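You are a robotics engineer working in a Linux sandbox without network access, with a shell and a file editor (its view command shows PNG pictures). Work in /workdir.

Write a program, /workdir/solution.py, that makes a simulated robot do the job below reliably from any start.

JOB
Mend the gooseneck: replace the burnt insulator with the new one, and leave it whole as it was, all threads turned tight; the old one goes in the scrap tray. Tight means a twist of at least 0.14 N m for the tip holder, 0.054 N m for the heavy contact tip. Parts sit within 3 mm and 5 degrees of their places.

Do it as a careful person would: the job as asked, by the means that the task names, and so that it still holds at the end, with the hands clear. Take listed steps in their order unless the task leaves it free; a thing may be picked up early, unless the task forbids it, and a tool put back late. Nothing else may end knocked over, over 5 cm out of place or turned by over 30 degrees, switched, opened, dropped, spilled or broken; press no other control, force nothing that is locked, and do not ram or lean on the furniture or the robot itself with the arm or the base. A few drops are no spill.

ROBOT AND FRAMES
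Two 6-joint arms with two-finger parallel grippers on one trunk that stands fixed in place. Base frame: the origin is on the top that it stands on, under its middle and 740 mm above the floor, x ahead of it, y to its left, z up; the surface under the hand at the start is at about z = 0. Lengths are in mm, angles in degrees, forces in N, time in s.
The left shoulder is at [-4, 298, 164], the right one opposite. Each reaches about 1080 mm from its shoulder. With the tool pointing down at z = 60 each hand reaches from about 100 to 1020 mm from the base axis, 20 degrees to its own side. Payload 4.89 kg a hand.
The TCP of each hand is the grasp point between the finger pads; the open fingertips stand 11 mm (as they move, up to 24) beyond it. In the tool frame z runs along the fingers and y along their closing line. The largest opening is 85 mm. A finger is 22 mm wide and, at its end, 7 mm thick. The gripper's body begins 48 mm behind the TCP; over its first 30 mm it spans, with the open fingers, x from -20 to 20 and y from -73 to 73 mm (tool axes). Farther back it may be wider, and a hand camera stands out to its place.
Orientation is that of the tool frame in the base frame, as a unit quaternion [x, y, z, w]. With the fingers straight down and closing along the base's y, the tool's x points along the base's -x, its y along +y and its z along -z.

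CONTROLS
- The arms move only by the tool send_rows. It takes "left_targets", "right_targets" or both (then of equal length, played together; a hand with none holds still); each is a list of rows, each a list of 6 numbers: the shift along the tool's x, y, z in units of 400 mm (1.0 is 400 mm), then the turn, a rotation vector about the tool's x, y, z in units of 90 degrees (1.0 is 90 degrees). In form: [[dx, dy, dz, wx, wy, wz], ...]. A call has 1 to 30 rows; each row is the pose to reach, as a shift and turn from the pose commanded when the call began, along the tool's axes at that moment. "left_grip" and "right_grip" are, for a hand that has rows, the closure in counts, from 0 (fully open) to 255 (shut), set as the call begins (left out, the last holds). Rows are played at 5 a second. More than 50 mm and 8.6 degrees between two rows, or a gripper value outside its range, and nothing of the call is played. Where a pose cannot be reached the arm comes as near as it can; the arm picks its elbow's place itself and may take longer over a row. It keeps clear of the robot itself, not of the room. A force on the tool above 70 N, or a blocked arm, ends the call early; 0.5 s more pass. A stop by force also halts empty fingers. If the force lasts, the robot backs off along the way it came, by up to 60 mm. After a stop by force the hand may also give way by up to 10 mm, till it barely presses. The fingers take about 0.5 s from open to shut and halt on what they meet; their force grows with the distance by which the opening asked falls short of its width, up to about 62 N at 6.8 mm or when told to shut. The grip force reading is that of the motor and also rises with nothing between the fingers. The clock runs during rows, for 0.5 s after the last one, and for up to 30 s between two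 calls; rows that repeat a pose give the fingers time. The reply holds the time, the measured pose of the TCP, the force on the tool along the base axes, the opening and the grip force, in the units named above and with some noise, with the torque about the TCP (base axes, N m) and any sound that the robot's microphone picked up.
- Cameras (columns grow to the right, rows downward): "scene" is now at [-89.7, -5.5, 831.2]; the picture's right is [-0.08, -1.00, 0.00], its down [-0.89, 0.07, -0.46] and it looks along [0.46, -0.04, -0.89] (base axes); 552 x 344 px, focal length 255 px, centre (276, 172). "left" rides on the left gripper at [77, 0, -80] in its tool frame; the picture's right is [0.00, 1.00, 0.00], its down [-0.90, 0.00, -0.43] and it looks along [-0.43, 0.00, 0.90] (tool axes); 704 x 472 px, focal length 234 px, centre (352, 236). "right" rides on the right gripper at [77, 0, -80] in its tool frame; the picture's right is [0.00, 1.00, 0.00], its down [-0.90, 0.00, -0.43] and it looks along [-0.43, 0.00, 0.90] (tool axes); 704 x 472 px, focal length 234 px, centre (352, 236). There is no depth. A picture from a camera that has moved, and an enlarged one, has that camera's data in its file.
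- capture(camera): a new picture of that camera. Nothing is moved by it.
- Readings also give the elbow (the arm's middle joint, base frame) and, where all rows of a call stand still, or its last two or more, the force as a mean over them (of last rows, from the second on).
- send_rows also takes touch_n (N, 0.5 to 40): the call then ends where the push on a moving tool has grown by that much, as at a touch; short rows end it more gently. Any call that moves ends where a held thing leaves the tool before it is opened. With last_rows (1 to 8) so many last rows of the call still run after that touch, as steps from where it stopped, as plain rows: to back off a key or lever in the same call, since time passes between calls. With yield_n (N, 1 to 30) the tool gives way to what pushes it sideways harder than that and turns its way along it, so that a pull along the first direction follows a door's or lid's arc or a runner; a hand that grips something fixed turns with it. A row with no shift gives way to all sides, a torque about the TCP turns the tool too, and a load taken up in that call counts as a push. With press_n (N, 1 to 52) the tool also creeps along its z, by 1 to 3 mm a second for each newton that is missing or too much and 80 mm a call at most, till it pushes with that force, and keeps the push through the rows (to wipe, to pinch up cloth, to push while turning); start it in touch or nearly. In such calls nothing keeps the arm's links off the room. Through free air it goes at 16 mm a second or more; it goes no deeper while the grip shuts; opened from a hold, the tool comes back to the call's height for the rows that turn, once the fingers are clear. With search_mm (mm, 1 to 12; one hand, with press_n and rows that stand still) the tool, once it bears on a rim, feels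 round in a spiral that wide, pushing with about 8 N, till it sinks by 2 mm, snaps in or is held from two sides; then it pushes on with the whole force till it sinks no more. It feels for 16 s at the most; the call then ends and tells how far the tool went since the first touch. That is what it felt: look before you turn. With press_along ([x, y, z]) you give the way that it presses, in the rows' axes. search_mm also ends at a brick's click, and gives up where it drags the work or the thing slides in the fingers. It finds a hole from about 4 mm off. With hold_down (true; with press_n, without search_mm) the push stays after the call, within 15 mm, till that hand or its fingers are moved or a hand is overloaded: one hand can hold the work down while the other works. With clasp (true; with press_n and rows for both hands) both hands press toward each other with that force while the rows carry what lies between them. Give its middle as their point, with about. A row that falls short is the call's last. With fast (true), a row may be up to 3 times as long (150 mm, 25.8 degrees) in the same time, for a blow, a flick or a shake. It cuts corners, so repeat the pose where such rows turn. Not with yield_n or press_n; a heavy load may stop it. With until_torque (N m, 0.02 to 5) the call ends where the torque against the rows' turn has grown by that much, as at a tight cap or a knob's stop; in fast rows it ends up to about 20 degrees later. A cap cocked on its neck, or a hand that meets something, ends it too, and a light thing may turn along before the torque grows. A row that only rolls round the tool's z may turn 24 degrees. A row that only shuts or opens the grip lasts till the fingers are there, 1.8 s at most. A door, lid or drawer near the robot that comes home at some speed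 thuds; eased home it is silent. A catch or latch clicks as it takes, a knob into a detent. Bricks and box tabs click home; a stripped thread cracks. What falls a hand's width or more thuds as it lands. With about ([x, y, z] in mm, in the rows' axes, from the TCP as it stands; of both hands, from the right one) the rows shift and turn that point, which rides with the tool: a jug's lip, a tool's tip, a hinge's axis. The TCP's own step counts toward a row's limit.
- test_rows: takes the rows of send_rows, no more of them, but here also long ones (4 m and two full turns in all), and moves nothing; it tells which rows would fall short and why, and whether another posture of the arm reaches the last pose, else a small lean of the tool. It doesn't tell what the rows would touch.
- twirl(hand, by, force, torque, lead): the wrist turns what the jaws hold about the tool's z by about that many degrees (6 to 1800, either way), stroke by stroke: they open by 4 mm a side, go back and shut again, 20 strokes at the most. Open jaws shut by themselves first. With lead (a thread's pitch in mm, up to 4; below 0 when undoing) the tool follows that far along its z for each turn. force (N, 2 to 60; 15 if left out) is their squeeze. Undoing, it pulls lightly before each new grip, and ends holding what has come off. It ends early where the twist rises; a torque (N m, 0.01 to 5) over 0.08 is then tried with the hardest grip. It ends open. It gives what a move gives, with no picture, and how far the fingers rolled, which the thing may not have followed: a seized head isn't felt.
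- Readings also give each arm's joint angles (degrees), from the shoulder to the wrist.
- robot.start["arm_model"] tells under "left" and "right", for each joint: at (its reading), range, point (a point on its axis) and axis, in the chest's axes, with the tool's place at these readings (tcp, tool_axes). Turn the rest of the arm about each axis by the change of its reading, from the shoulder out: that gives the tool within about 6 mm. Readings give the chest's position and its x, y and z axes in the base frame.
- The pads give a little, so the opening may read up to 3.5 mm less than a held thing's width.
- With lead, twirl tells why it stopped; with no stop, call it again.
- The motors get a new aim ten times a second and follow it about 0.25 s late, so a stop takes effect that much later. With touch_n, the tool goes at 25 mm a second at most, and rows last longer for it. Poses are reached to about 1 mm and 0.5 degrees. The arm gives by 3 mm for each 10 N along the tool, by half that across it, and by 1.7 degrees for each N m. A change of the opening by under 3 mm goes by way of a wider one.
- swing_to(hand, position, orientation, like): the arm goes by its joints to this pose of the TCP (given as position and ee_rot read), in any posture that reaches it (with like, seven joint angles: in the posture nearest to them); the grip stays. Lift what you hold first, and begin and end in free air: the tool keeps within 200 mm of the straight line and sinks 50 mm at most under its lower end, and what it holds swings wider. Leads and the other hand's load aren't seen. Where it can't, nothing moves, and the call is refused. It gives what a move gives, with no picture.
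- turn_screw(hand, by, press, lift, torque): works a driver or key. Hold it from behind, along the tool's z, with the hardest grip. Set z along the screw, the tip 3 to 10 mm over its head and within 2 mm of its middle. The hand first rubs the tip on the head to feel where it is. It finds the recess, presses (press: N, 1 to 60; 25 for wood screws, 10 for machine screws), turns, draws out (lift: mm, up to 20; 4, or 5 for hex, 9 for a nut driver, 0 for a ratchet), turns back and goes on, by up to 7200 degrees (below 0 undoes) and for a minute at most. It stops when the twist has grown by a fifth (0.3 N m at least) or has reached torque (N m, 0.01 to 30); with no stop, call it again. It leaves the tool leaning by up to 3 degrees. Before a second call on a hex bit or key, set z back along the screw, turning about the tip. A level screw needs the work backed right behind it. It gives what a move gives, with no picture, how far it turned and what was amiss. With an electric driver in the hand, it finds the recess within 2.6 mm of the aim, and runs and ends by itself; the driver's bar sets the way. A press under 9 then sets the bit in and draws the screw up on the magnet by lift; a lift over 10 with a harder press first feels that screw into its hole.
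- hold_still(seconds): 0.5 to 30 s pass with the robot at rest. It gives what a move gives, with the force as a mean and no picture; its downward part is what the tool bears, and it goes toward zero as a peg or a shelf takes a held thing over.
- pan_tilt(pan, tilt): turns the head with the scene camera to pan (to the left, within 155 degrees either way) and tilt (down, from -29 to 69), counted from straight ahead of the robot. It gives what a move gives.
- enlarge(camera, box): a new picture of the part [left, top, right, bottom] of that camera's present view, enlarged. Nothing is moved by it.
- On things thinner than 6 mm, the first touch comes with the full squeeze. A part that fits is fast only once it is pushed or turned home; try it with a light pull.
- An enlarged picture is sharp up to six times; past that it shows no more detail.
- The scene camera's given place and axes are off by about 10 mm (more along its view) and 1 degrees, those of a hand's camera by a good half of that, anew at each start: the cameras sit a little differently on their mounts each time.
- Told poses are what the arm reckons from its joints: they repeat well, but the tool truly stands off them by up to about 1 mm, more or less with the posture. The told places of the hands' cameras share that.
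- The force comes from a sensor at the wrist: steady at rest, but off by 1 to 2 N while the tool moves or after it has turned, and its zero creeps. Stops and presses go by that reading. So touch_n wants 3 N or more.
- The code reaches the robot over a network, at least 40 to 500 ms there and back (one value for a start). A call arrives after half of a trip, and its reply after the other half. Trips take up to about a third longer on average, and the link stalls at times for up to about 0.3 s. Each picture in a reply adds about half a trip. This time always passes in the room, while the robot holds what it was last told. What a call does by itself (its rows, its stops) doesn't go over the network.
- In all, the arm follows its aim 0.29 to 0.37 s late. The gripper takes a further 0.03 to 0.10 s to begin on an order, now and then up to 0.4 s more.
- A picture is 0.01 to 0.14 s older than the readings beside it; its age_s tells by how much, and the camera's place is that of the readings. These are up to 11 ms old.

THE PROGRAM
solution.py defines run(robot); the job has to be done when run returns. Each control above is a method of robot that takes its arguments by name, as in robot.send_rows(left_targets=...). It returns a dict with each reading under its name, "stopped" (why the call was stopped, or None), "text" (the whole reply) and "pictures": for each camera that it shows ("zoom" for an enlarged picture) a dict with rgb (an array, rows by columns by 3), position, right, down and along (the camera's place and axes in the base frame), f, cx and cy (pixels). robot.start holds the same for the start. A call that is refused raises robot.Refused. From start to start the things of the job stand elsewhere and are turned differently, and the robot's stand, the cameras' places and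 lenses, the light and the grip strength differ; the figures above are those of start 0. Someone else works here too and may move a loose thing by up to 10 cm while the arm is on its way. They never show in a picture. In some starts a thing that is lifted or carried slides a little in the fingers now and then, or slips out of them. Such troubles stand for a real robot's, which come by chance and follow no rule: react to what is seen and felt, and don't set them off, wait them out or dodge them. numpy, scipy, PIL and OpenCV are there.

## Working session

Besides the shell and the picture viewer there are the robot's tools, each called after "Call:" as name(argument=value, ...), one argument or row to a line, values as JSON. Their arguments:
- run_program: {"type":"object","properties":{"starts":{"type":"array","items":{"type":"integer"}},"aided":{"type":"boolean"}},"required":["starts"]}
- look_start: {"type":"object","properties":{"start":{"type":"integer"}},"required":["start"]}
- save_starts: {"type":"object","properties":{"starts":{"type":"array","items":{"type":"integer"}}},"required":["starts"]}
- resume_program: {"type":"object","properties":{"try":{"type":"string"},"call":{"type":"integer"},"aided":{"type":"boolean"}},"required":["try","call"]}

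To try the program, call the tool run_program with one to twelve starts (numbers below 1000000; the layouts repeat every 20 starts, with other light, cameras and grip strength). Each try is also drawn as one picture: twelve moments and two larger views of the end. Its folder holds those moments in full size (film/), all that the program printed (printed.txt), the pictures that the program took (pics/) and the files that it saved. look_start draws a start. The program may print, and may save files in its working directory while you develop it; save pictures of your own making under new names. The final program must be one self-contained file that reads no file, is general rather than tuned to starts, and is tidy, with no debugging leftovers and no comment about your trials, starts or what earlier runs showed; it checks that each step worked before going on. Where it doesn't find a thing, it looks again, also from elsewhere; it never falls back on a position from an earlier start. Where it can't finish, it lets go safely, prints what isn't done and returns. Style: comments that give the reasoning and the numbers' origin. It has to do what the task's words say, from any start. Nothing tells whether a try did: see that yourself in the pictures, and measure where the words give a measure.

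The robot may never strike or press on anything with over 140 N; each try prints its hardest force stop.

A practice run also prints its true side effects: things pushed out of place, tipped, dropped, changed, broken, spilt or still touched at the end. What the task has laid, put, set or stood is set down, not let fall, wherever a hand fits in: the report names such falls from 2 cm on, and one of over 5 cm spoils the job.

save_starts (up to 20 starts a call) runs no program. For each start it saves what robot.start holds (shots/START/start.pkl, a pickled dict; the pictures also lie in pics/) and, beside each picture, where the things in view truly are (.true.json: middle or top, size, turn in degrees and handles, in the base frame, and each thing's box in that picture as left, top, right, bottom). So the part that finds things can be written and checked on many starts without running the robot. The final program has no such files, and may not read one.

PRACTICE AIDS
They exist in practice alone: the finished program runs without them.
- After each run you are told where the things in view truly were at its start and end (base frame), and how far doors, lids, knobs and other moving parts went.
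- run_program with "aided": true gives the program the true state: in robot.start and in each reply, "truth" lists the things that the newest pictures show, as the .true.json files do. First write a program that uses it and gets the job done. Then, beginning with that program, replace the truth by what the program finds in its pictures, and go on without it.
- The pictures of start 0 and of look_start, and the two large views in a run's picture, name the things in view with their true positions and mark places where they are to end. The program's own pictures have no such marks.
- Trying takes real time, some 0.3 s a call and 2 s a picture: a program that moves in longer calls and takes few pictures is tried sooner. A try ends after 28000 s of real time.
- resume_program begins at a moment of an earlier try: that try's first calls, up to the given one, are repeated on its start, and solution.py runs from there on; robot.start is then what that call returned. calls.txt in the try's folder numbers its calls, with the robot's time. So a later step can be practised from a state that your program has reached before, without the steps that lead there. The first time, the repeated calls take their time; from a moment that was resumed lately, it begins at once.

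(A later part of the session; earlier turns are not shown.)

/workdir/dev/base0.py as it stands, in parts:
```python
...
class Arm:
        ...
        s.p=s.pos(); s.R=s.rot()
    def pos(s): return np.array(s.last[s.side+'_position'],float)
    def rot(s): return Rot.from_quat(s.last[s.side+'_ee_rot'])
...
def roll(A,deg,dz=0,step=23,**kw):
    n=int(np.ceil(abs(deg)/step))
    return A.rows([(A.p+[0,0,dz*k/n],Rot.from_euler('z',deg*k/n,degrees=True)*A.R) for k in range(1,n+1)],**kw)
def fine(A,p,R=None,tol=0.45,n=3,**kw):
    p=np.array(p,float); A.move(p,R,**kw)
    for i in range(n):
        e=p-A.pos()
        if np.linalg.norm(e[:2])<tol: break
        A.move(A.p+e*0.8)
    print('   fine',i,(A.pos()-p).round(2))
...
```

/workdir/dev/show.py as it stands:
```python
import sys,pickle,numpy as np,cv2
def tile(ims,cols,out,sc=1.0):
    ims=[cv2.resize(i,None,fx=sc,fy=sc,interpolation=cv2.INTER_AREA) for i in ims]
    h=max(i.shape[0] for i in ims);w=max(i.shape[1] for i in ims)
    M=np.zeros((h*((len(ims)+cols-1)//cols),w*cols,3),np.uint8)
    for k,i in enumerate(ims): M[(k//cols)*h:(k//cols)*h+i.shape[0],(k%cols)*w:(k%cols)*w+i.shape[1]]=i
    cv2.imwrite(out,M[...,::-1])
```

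View /workdir/pics/a.png

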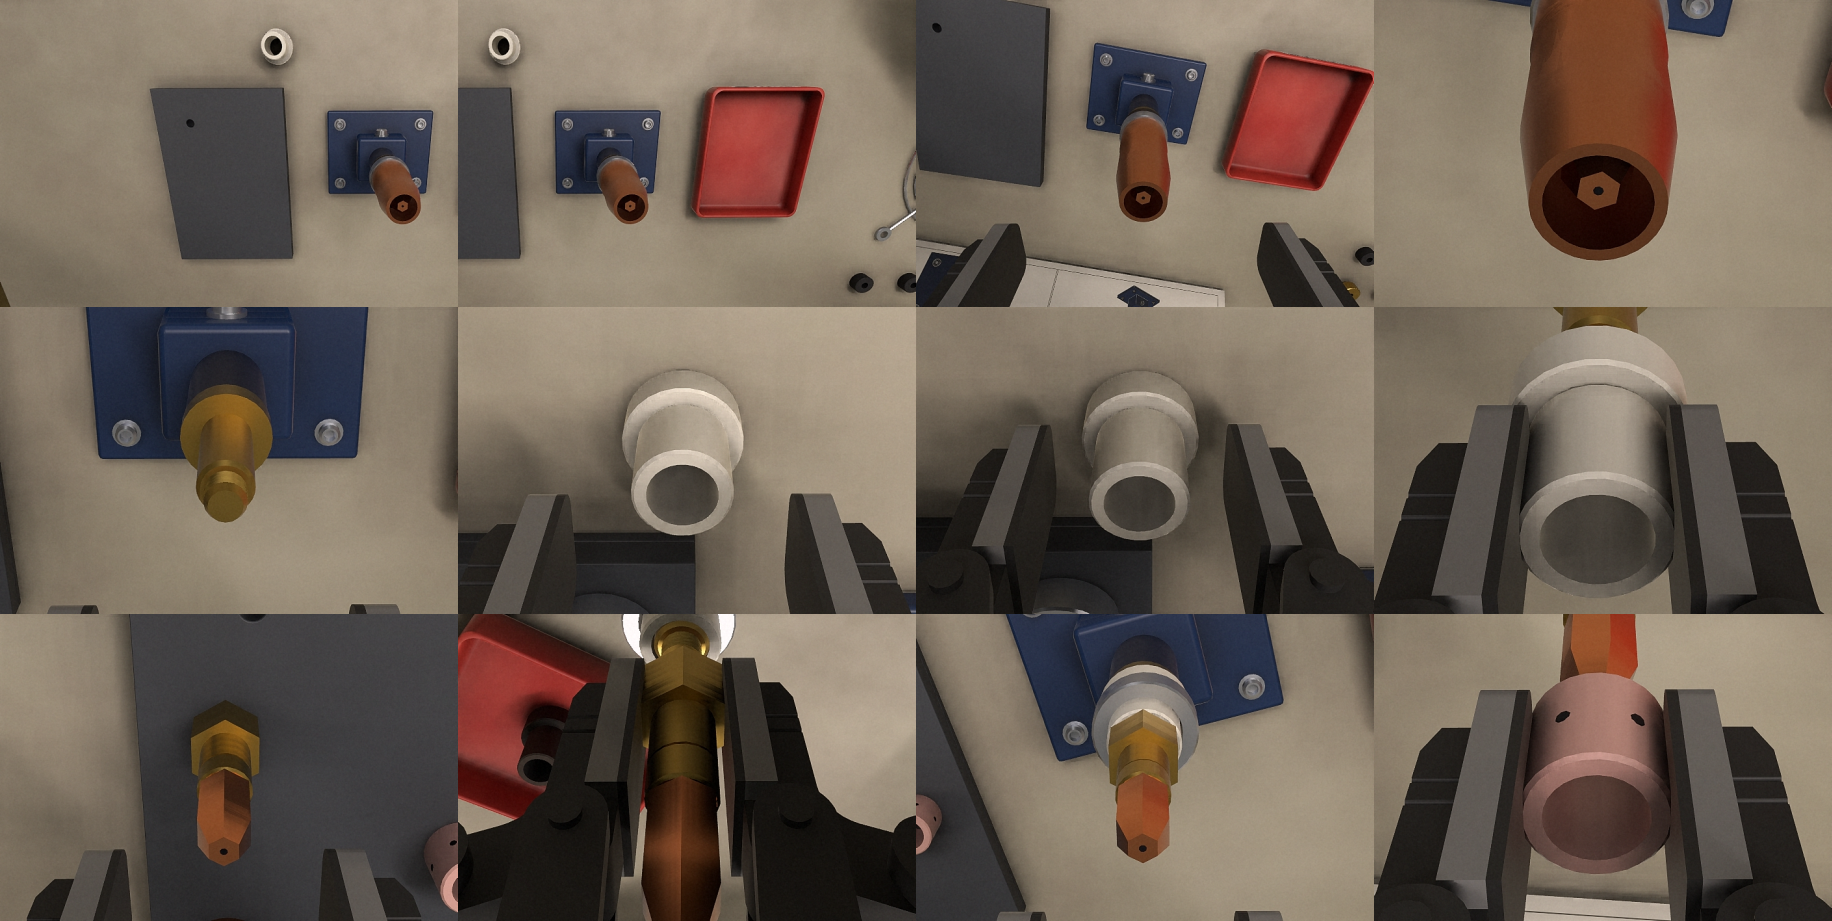

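```bash
mkdir -p /workdir/dev/src; cd /workdir; cat > dev/src/a_shapes.py <<'EOF'
import itertools

import cv2
import numpy as np
from scipy.spatial.transform import Rotation

UP = np.array([0.0, 0.0, 1.0])


class Stuck(Exception):
    """The job cannot go on."""


class Setback(Exception):
    """A step went wrong in a way that a fresh look and a new attempt can mend."""


# ---------------------------------------------------------------- poses

def unit(v):
    return v / (np.linalg.norm(v, axis=-1, keepdims=True) + 1e-12)


def turn(rotvec):
    """The matrix of a rotation vector in degrees."""
    return cv2.Rodrigues(np.radians(np.asarray(rotvec, float)))[0]


def rotvec_of(matrix):
    return Rotation.from_matrix(matrix).as_rotvec(degrees=True)


def angle_between(a, b):
    return np.degrees(np.arctan2(np.linalg.norm(np.cross(a, b)), a @ b))


def swing(a, b):
    """The shortest rotation that takes direction a to direction b."""
    return turn(unit(np.cross(a, b)) * angle_between(a, b))


class Pose:
    """A frame: its origin p and its axes, the columns of R."""

    def __init__(self, p=(0, 0, 0), R=np.eye(3)):
        self.p, self.R = np.array(p, float), np.array(R, float)

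    def __matmul__(self, other):
        return Pose(self.outward(other.p), self.R @ other.R)

    @property
    def axis(self):
        return self.R[:, 2]

    def inverse(self):
        return Pose(-self.p @ self.R, self.R.T)

    def outward(self, points):
        return np.asarray(points) @ self.R.T + self.p

    def inward(self, points):
        return (np.asarray(points) - self.p) @ self.R

    def shifted(self, by):
        return Pose(self.p + by, self.R)

    def at_height(self, z):
        return Pose([self.p[0], self.p[1], z], self.R)


# ---------------------------------------------------------------- shapes

class Turned:
    """A round or six-sided piece. The profile lists (radius, z) counter-clockwise round its section;
    a hexagon's radius is that of its corners, which lie on x, so that two flats face along y."""

    CELL, BORDER = 0.25, 6.0

    def __init__(self, colour, profile, sides=40):
        self.colour, self.sides = colour, sides
        profile = np.array(profile, float)
        around = np.arange(sides) * 2 * np.pi / sides
        self.loops = np.array([np.c_[r * np.cos(around), r * np.sin(around), np.full(sides, z)] for r, z in profile])
        # Distances to the profile are tabled once, mirrored so that the axis does not count as a surface.
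        self.low = np.array([-profile[:, 0].max(), profile[:, 1].min()]) - self.BORDER
        self.high = profile.max(0) + self.BORDER
        section = np.zeros(np.ceil((self.high - self.low) / self.CELL + 2).astype(int)[::-1], np.uint8)
        for side in (1, -1):
            cv2.fillPoly(section, [np.rint((profile * [side, 1] - self.low) / self.CELL).astype(np.int32)], 1)
        self.table = self.CELL * (cv2.distanceTransform(1 - section, cv2.DIST_L2, 5)
                                  - cv2.distanceTransform(section, cv2.DIST_L2, 5))

    def distance(self, points):
        x, y = np.abs(points[..., 0]), np.abs(points[..., 1])
        radius = np.maximum(x + y / 3 ** 0.5, 2 * y / 3 ** 0.5) if self.sides == 6 else np.hypot(x, y)
        r, z = np.minimum(radius, self.high[0]), np.clip(points[..., 2], self.low[1], self.high[1])
        tabled = self.table[((z - self.low[1]) / self.CELL + 0.5).astype(int),
                            ((r - self.low[0]) / self.CELL + 0.5).astype(int)]
        return tabled + np.hypot(radius - r, points[..., 2] - z)


class Box:
    """A block between two opposite corners."""

    def __init__(self, colour, a, b):
        self.colour, self.low, self.high = colour, np.minimum(a, b).astype(float), np.maximum(a, b).astype(float)
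        middle, half = (self.low + self.high)[:2] / 2, (self.high - self.low)[:2] / 2
        corners = half * [[1, 1], [-1, 1], [-1, -1], [1, -1]]
        self.loops = np.array([np.c_[middle + scale * corners, np.full(4, z)] for scale, z in
                               ((0, self.low[2]), (1, self.low[2]), (1, self.high[2]), (0, self.high[2]))])

    def distance(self, points):
        beyond = np.maximum(self.low - points, points - self.high)
        return np.linalg.norm(np.maximum(beyond, 0), axis=-1) + np.minimum(beyond.max(-1), 0)

    def skin(self, step):
        """Points on the surface, at most step apart."""
        lines = [np.linspace(a, b, int(np.ceil((b - a) / step)) + 1) for a, b in zip(self.low, self.high)]
        points = np.stack(np.meshgrid(*lines), -1).reshape(-1, 3)
        return points[self.distance(points) > -1e-6]


class Shape:
    """Pieces that move as one, with sample points on all edges of their facets."""

    SIGHT_STEPS = np.cumsum(np.linspace(1.0, 7.0, 16))

    def __init__(self, *pieces, step=1.6):
        self.pieces = pieces
        samples = []
        for number, piece in enumerate(pieces):
            here = piece.loops
            beside, above = np.roll(here, -1, 1), np.roll(here, -1, 0)
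            facet = unit(np.cross(np.roll(above, -1, 1) - here, above - beside))
            for ends, neighbour in ((beside, np.roll(facet, 1, 0)), (above, np.roll(facet, 1, 1))):
                for a, b, m, n in zip(*(v.reshape(-1, 3) for v in (here, ends, facet, neighbour))):
                    length = np.linalg.norm(b - a)
                    if length > 0.01 and m @ m > 0.5 and n @ n > 0.5:
                        count = max(1, round(length / step))
                        samples += [np.r_[a + (b - a) * (k + 0.5) / count, unit(b - a), m, n, length / count, number]
                                    for k in range(count)]
        samples = np.array(samples)
        self.points, self.tangents, self.normals, self.neighbours = np.hsplit(samples[:, :12], 4)
        self.lengths, self.owners = samples[:, 12], samples[:, 13].astype(int)
        # Facets that meet at over 30 degrees are lit differently enough to show a line.
        self.crease = (self.normals * self.neighbours).sum(1) < np.cos(np.radians(30))
        self.middle = (self.points.min(0) + self.points.max(0)) / 2
        self.radius = np.linalg.norm(self.points - self.middle, axis=1).max()
        self.height = self.points[:, 2].max()

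    def distance(self, points):
        return np.min([piece.distance(points) for piece in self.pieces], axis=0)

    def seen_from(self, eye):
        """The samples that show as lines from there, and a thinned set of those that show plain surface."""
        sight = eye - self.points
        one, other = (sight * self.normals).sum(1) > 0, (sight * self.neighbours).sum(1) > 0
        lines = np.flatnonzero((one != other) | (self.crease & one))
        plain = np.flatnonzero(one & other)
        plain = plain[::max(1, len(plain) // 70)]
        both = np.r_[lines, plain]
        rays = self.points[both, None] + unit(sight[both])[:, None] * self.SIGHT_STEPS[:, None]
        free = self.distance(rays).min(1) > -0.4
        return lines[free[:len(lines)]], plain[free[len(lines):]]


def tube(colour, bore, outer, length, chamfer):
    return Turned(colour, [(bore, 0), (outer - chamfer, 0), (outer, chamfer), (outer, length - chamfer),
                           (outer - chamfer, length), (bore, length)])


EOF
cat > dev/src/c_vision.py <<'EOF'
# ---------------------------------------------------------------- seeing

class View:
    """A picture with its camera. The camera's frame has x to the right, y down and z along the view."""

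    BINS = 8

    def __init__(self, picture, error=Pose(), bench=None):
        self.rgb, self.f = picture["rgb"], picture["f"]
        self.centre = np.array([picture["cx"], picture["cy"]]) - 0.5
        self.size = np.array(self.rgb.shape[1::-1])
        self.told = Pose(picture["position"], np.array([picture[k] for k in ("right", "down", "along")]).T)
        self.camera = self.told @ error
        # Logarithms make contrasts independent of the exposure; the offset keeps the grain of dark areas small.
        smooth = cv2.GaussianBlur(self.rgb.astype(np.float32), (0, 0), 0.9)
        level = np.log(smooth + 40)
        gx, gy = (cv2.Sobel(level, cv2.CV_32F, *order, scale=1 / 8) for order in ((1, 0), (0, 1)))
        self.tensor = np.dstack([(gx * gx).sum(2), (gx * gy).sum(2), (gy * gy).sum(2)])
        self.grain = 3.5 * np.sqrt(np.median(self.tensor[::4, ::4, 0] + self.tensor[::4, ::4, 2])) + 0.004
        red, green, blue = np.log(smooth + 6).transpose(2, 0, 1)
        self.tint = np.dstack([red - green, blue - green, green])
        self.bench = bench
        self.cover = np.full(self.rgb.shape[:2], np.inf, np.float32)
        self.maps = {}

    def project(self, points, camera=None):
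        local = (camera or self.camera).inward(points)
        return self.centre + self.f * local[..., :2] / np.maximum(local[..., 2:], 1)

    def on_level(self, pixels, z):
        """Where the sight lines of these pixels meet the height z."""
        rays = np.c_[(np.reshape(pixels, (-1, 2)) - self.centre) / self.f, np.ones(np.size(pixels) // 2)]
        rays = rays @ self.camera.R.T
        return self.camera.p + rays * (z - self.camera.p[2]) / np.minimum(rays[:, 2:], -1e-3)

    def scale(self, point):
        """Pixels for each mm at that point."""
        return self.f / max(self.camera.inward(point)[2], 1)

    def within(self, pixels, border=2):
        return ((pixels >= border) & (pixels <= self.size - 1 - border)).all(-1)

    def index(self, pixels):
        whole = np.clip(np.rint(pixels), 0, self.size - 1).astype(int)
        return whole[..., 1], whole[..., 0]

    def hide(self, piece, pose):
        """Note that this piece covers what lies behind its middle."""
        points = pose.outward(piece.loops.reshape(-1, 3))
        depths = self.camera.inward(points)[:, 2]
        if depths.min() > 3:
            mask = np.zeros(self.cover.shape, np.uint8)
            cv2.fillConvexPoly(mask, cv2.convexHull(np.rint(self.project(points)).astype(np.int32)), 1)
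            self.cover[(mask > 0) & (self.cover > depths.mean())] = depths.mean()

    def shows(self, points):
        pixels = self.project(points)
        return self.within(pixels) & (self.camera.inward(points)[..., 2] < self.cover[self.index(pixels)])

    def edge(self, tensor, nx, ny):
        """0 to 1: how clearly a line runs across the direction (nx, ny). Grain and corners count for nothing."""
        across = tensor[..., 0] * nx * nx + 2 * tensor[..., 1] * nx * ny + tensor[..., 2] * ny * ny
        total = tensor[..., 0] + tensor[..., 2]
        return (across / (total + 1e-12)) ** 3 * across / (across + self.grain ** 2)

    def edge_maps(self, slack):
        """One map of lines for each direction, widened by slack pixels."""
        if slack not in self.maps:
            disc = cv2.getStructuringElement(cv2.MORPH_ELLIPSE, (2 * slack + 1,) * 2)
            maps = [self.edge(self.tensor, float(np.cos(a)), float(np.sin(a))).astype(np.float32)
                    for a in np.arange(self.BINS) * np.pi / self.BINS]
            self.maps[slack] = np.array([cv2.GaussianBlur(cv2.dilate(m, disc), (0, 0), 0.5 * slack) for m in maps])
        return self.maps[slack]

    def colour_map(self, colour):
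        """0 to 1 for each pixel: how well it fits that colour, judged against the bench's."""
        if colour not in self.maps:
            low, high = np.array(COLOURS[colour], np.float32).T
            tint = self.tint - self.bench
            beyond = np.maximum(np.maximum(low - tint, tint - high), 0) / np.float32([0.04, 0.04, 0.12])
            self.maps[colour] = np.exp(-0.5 * (beyond ** 2).sum(2))
        return self.maps[colour]


class Outline:
    """How a shape at a pose would show in a view."""

    def __init__(self, view, shape, pose):
        self.view, self.shape = view, shape
        lines, plain = shape.seen_from(pose.inward(view.camera.p))
        self.local, self.lengths = shape.points[lines], shape.lengths[lines]
        self.points = pose.outward(self.local)
        self.pixels = view.project(self.points)
        run = unit(view.project(pose.outward(self.local + 0.1 * shape.tangents[lines])) - self.pixels)
        self.normals = run[:, ::-1] * [1, -1]
        self.surface, self.owners = pose.outward(shape.points[plain]), shape.owners[plain]
        self.scale = view.scale(pose.outward(shape.middle))

    def profiles(self, offsets):
        """The picture's contrast and line clarity along each sample's normal."""
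        spots = (self.pixels[:, None] + self.normals[:, None] * offsets[:, None]).astype(np.float32)
        tensor = cv2.remap(self.view.tensor, spots[..., 0], spots[..., 1], cv2.INTER_LINEAR)
        clarity = self.view.edge(tensor, self.normals[:, :1], self.normals[:, 1:])
        return np.sqrt(tensor[..., 0] + tensor[..., 2]), clarity

    def pull(self, blur):
        """For each sample: how many pixels away the lines within about blur mm lie, and the weight of that."""
        sigma = max(blur * self.scale, 0.9)
        offsets = np.arange(-np.ceil(2.5 * sigma + 2), np.ceil(2.5 * sigma + 2) + 0.1, 1.0)
        contrast, clarity = self.profiles(offsets)
        before, here, after = contrast[:, :-2], contrast[:, 1:-1], contrast[:, 2:]
        crest = (here > before) & (here >= after)
        where = offsets[1:-1] + crest * 0.5 * (after - before) / np.maximum(2 * here - before - after, 1e-9)
        votes = crest * clarity[:, 1:-1] * np.exp(-0.5 * (where / sigma) ** 2)
        total = votes.sum(1) + 1e-9
        weights = np.minimum(total, 1) * self.lengths * self.view.shows(self.points)
        return (votes * where).sum(1) / total, weights / sigma

    def match(self):
        """0 to 1: the share of the lines that are there, lessened if the colour is wrong or much is hidden."""
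        if len(self.points) == 0:
            return 0.0
        slack = max(0.2 * self.scale, 0.6)
        clarity = self.profiles(np.linspace(-slack, slack, 5))[1].max(1)
        shown = self.lengths * self.view.shows(self.points)
        lines = clarity @ shown / max(shown.sum(), 0.6 * self.lengths.sum())
        seen = self.view.shows(self.surface)
        colour = self.colour_fit(self.view.project(self.surface))[seen]
        return float(lines * min(1.0, 0.3 + colour.sum() / max(len(colour), 1)))

    def colour_fit(self, pixels):
        fit = np.zeros(pixels.shape[:-1])
        for number, piece in enumerate(self.shape.pieces):
            own = self.owners == number
            fit[..., own] = self.view.colour_map(piece.colour)[self.view.index(pixels[..., own, :])]
        return fit

    def slide(self, reach, slack_mm=0.9):
        """Slide the outline over the picture by up to reach mm. Gives the best score and its shift in pixels."""
        view = self.view
        slack = max(1, round(slack_mm * self.scale))
        count = int(reach * self.scale / (1.5 * slack)) + 1
        line = np.arange(-count, count + 1) * 1.5 * slack
        shifts = np.stack(np.meshgrid(line, line), -1).reshape(-1, 1, 2)
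        along = np.cumsum(self.lengths)
        some = np.searchsorted(along, (np.arange(90) + 0.5) / 90 * along[-1])
        bins = np.rint(np.arctan2(*self.normals[some].T[::-1]) / np.pi * view.BINS).astype(int) % view.BINS
        pixels = self.pixels[some] + shifts
        rows, columns = view.index(pixels)
        shown = view.within(pixels) & (view.camera.inward(self.points[some])[:, 2] < view.cover[rows, columns])
        scores = (view.edge_maps(slack)[bins, rows, columns] * shown).sum(1) / np.maximum(shown.sum(1), 0.7 * 90)
        best = np.argsort(scores)[-40:]
        colour = self.colour_fit(view.project(self.surface) + shifts[best]).sum(1) / max(len(self.surface), 1)
        scores = scores[best] * np.minimum(1.0, 0.3 + colour)
        return scores.max(), shifts[best[scores.argmax()], 0]


def solve(arrange, spread, blurs):
    """Adjust some numbers, from zero, until the outlines lie on the pictures' lines.

    arrange(numbers) lists (view, camera, shape, pose); spread is how far each number may plausibly
    stray; blurs are the catching distances in mm, from coarse to fine."""
    spread = np.array(spread, float)
    numbers = np.zeros(len(spread))
    for blur in blurs:
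        normal, gradient = np.diag(spread ** -2), -numbers * spread ** -2
        nudged = [arrange(numbers + 0.01 * step) for step in np.eye(len(numbers))]
        for k, (view, camera, shape, pose) in enumerate(arrange(numbers)):
            view.camera = camera
            outline = Outline(view, shape, pose)
            offsets, weights = outline.pull(blur)
            slopes = np.array([((view.project(other[k][3].outward(outline.local), other[k][1]) - outline.pixels)
                                * outline.normals).sum(1) / 0.01 for other in nudged])
            # Neighbouring samples share their errors: about 10 mm of line make one independent measurement.
            normal += (slopes * weights / 10) @ slopes.T
            gradient += (slopes * weights / 10) @ offsets
        numbers = numbers + np.linalg.solve(normal, gradient)
    return numbers


BLURS = (1.2, 1.0, 0.8, 0.6, 0.5, 0.4, 0.3, 0.3, 0.2, 0.2, 0.15, 0.15)


def fit(views, shape, pose, spread, axes=np.eye(3), blurs=BLURS):
    """Refine a pose. spread holds three shifts (mm) and three turns (degrees) in the given axes, 0 where fixed.
    Gives the match and the pose."""
    free = np.flatnonzero(spread)
    pivot = Pose(pose.outward(shape.middle), axes)
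    relative = pivot.inverse() @ pose

    def posed(numbers):
        change = np.zeros(6)
        change[free] = numbers
        return pivot @ Pose(change[:3], turn(change[3:])) @ relative

    best = posed(solve(lambda n: [(v, v.camera, shape, posed(n)) for v in views], np.array(spread)[free], blurs))
    return float(np.mean([Outline(v, shape, best).match() for v in views])), best


EOF
cat > dev/t1.py <<'EOF'
import sys; sys.path.insert(0,'dev')
from show import *
exec(open('dev/src/a_shapes.py').read()); exec(open('dev/src/c_vision.py').read())
np.set_printoptions(suppress=True,precision=2,linewidth=150)
L=pickle.load(open('runs/012_start14/log.pkl','rb'))
v=View(L[2]['pic'])
for px,z in (([555,111],8),([660,111],8),([657,193],8),([557,193],8),([567,124],12),([648,124],12),([645,183],12),([567,183],12)):
    print(v.on_level((np.array(px)-[458,0])/0.65,z)-[300,-50,0])
v=View(L[29]['pic'])
for px,z in (([158,325],40),([296,325],40),([291,437],40),([165,437],40),([100,458],8),([357,458],8),([126,433],12),([329,433],12)):
    print(v.on_level((np.array(px)-[0,307])/0.65,z)-[300,-50,0])
tile([L[i]['pic']['rgb'] for i in (3,29,17,13)],2,'pics/a.png',1)
EOF
python3 dev/t1.py
```

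```text
[[-42.55 -52.63   8.  ]]
[[-42.63  46.02   8.  ]]
[[36.08 50.69  8.  ]]
[[ 36.18 -51.5    8.  ]]
[[-31.39 -41.34  12.  ]]
[[-31.45  35.    12.  ]]
[[24.75 36.81 12.  ]]
[[ 24.83 -41.29  12.  ]]
[[-21.48 -24.19  40.  ]]
[[-21.55  19.23  40.  ]]
[[16.18 18.98 40.  ]]
[[ 16.26 -23.35  40.  ]]
[[ 37.51 -51.73   8.  ]]
[[37.33 47.43  8.  ]]
[[ 25.64 -40.51  12.  ]]
[[25.5  35.49 12.  ]]
```

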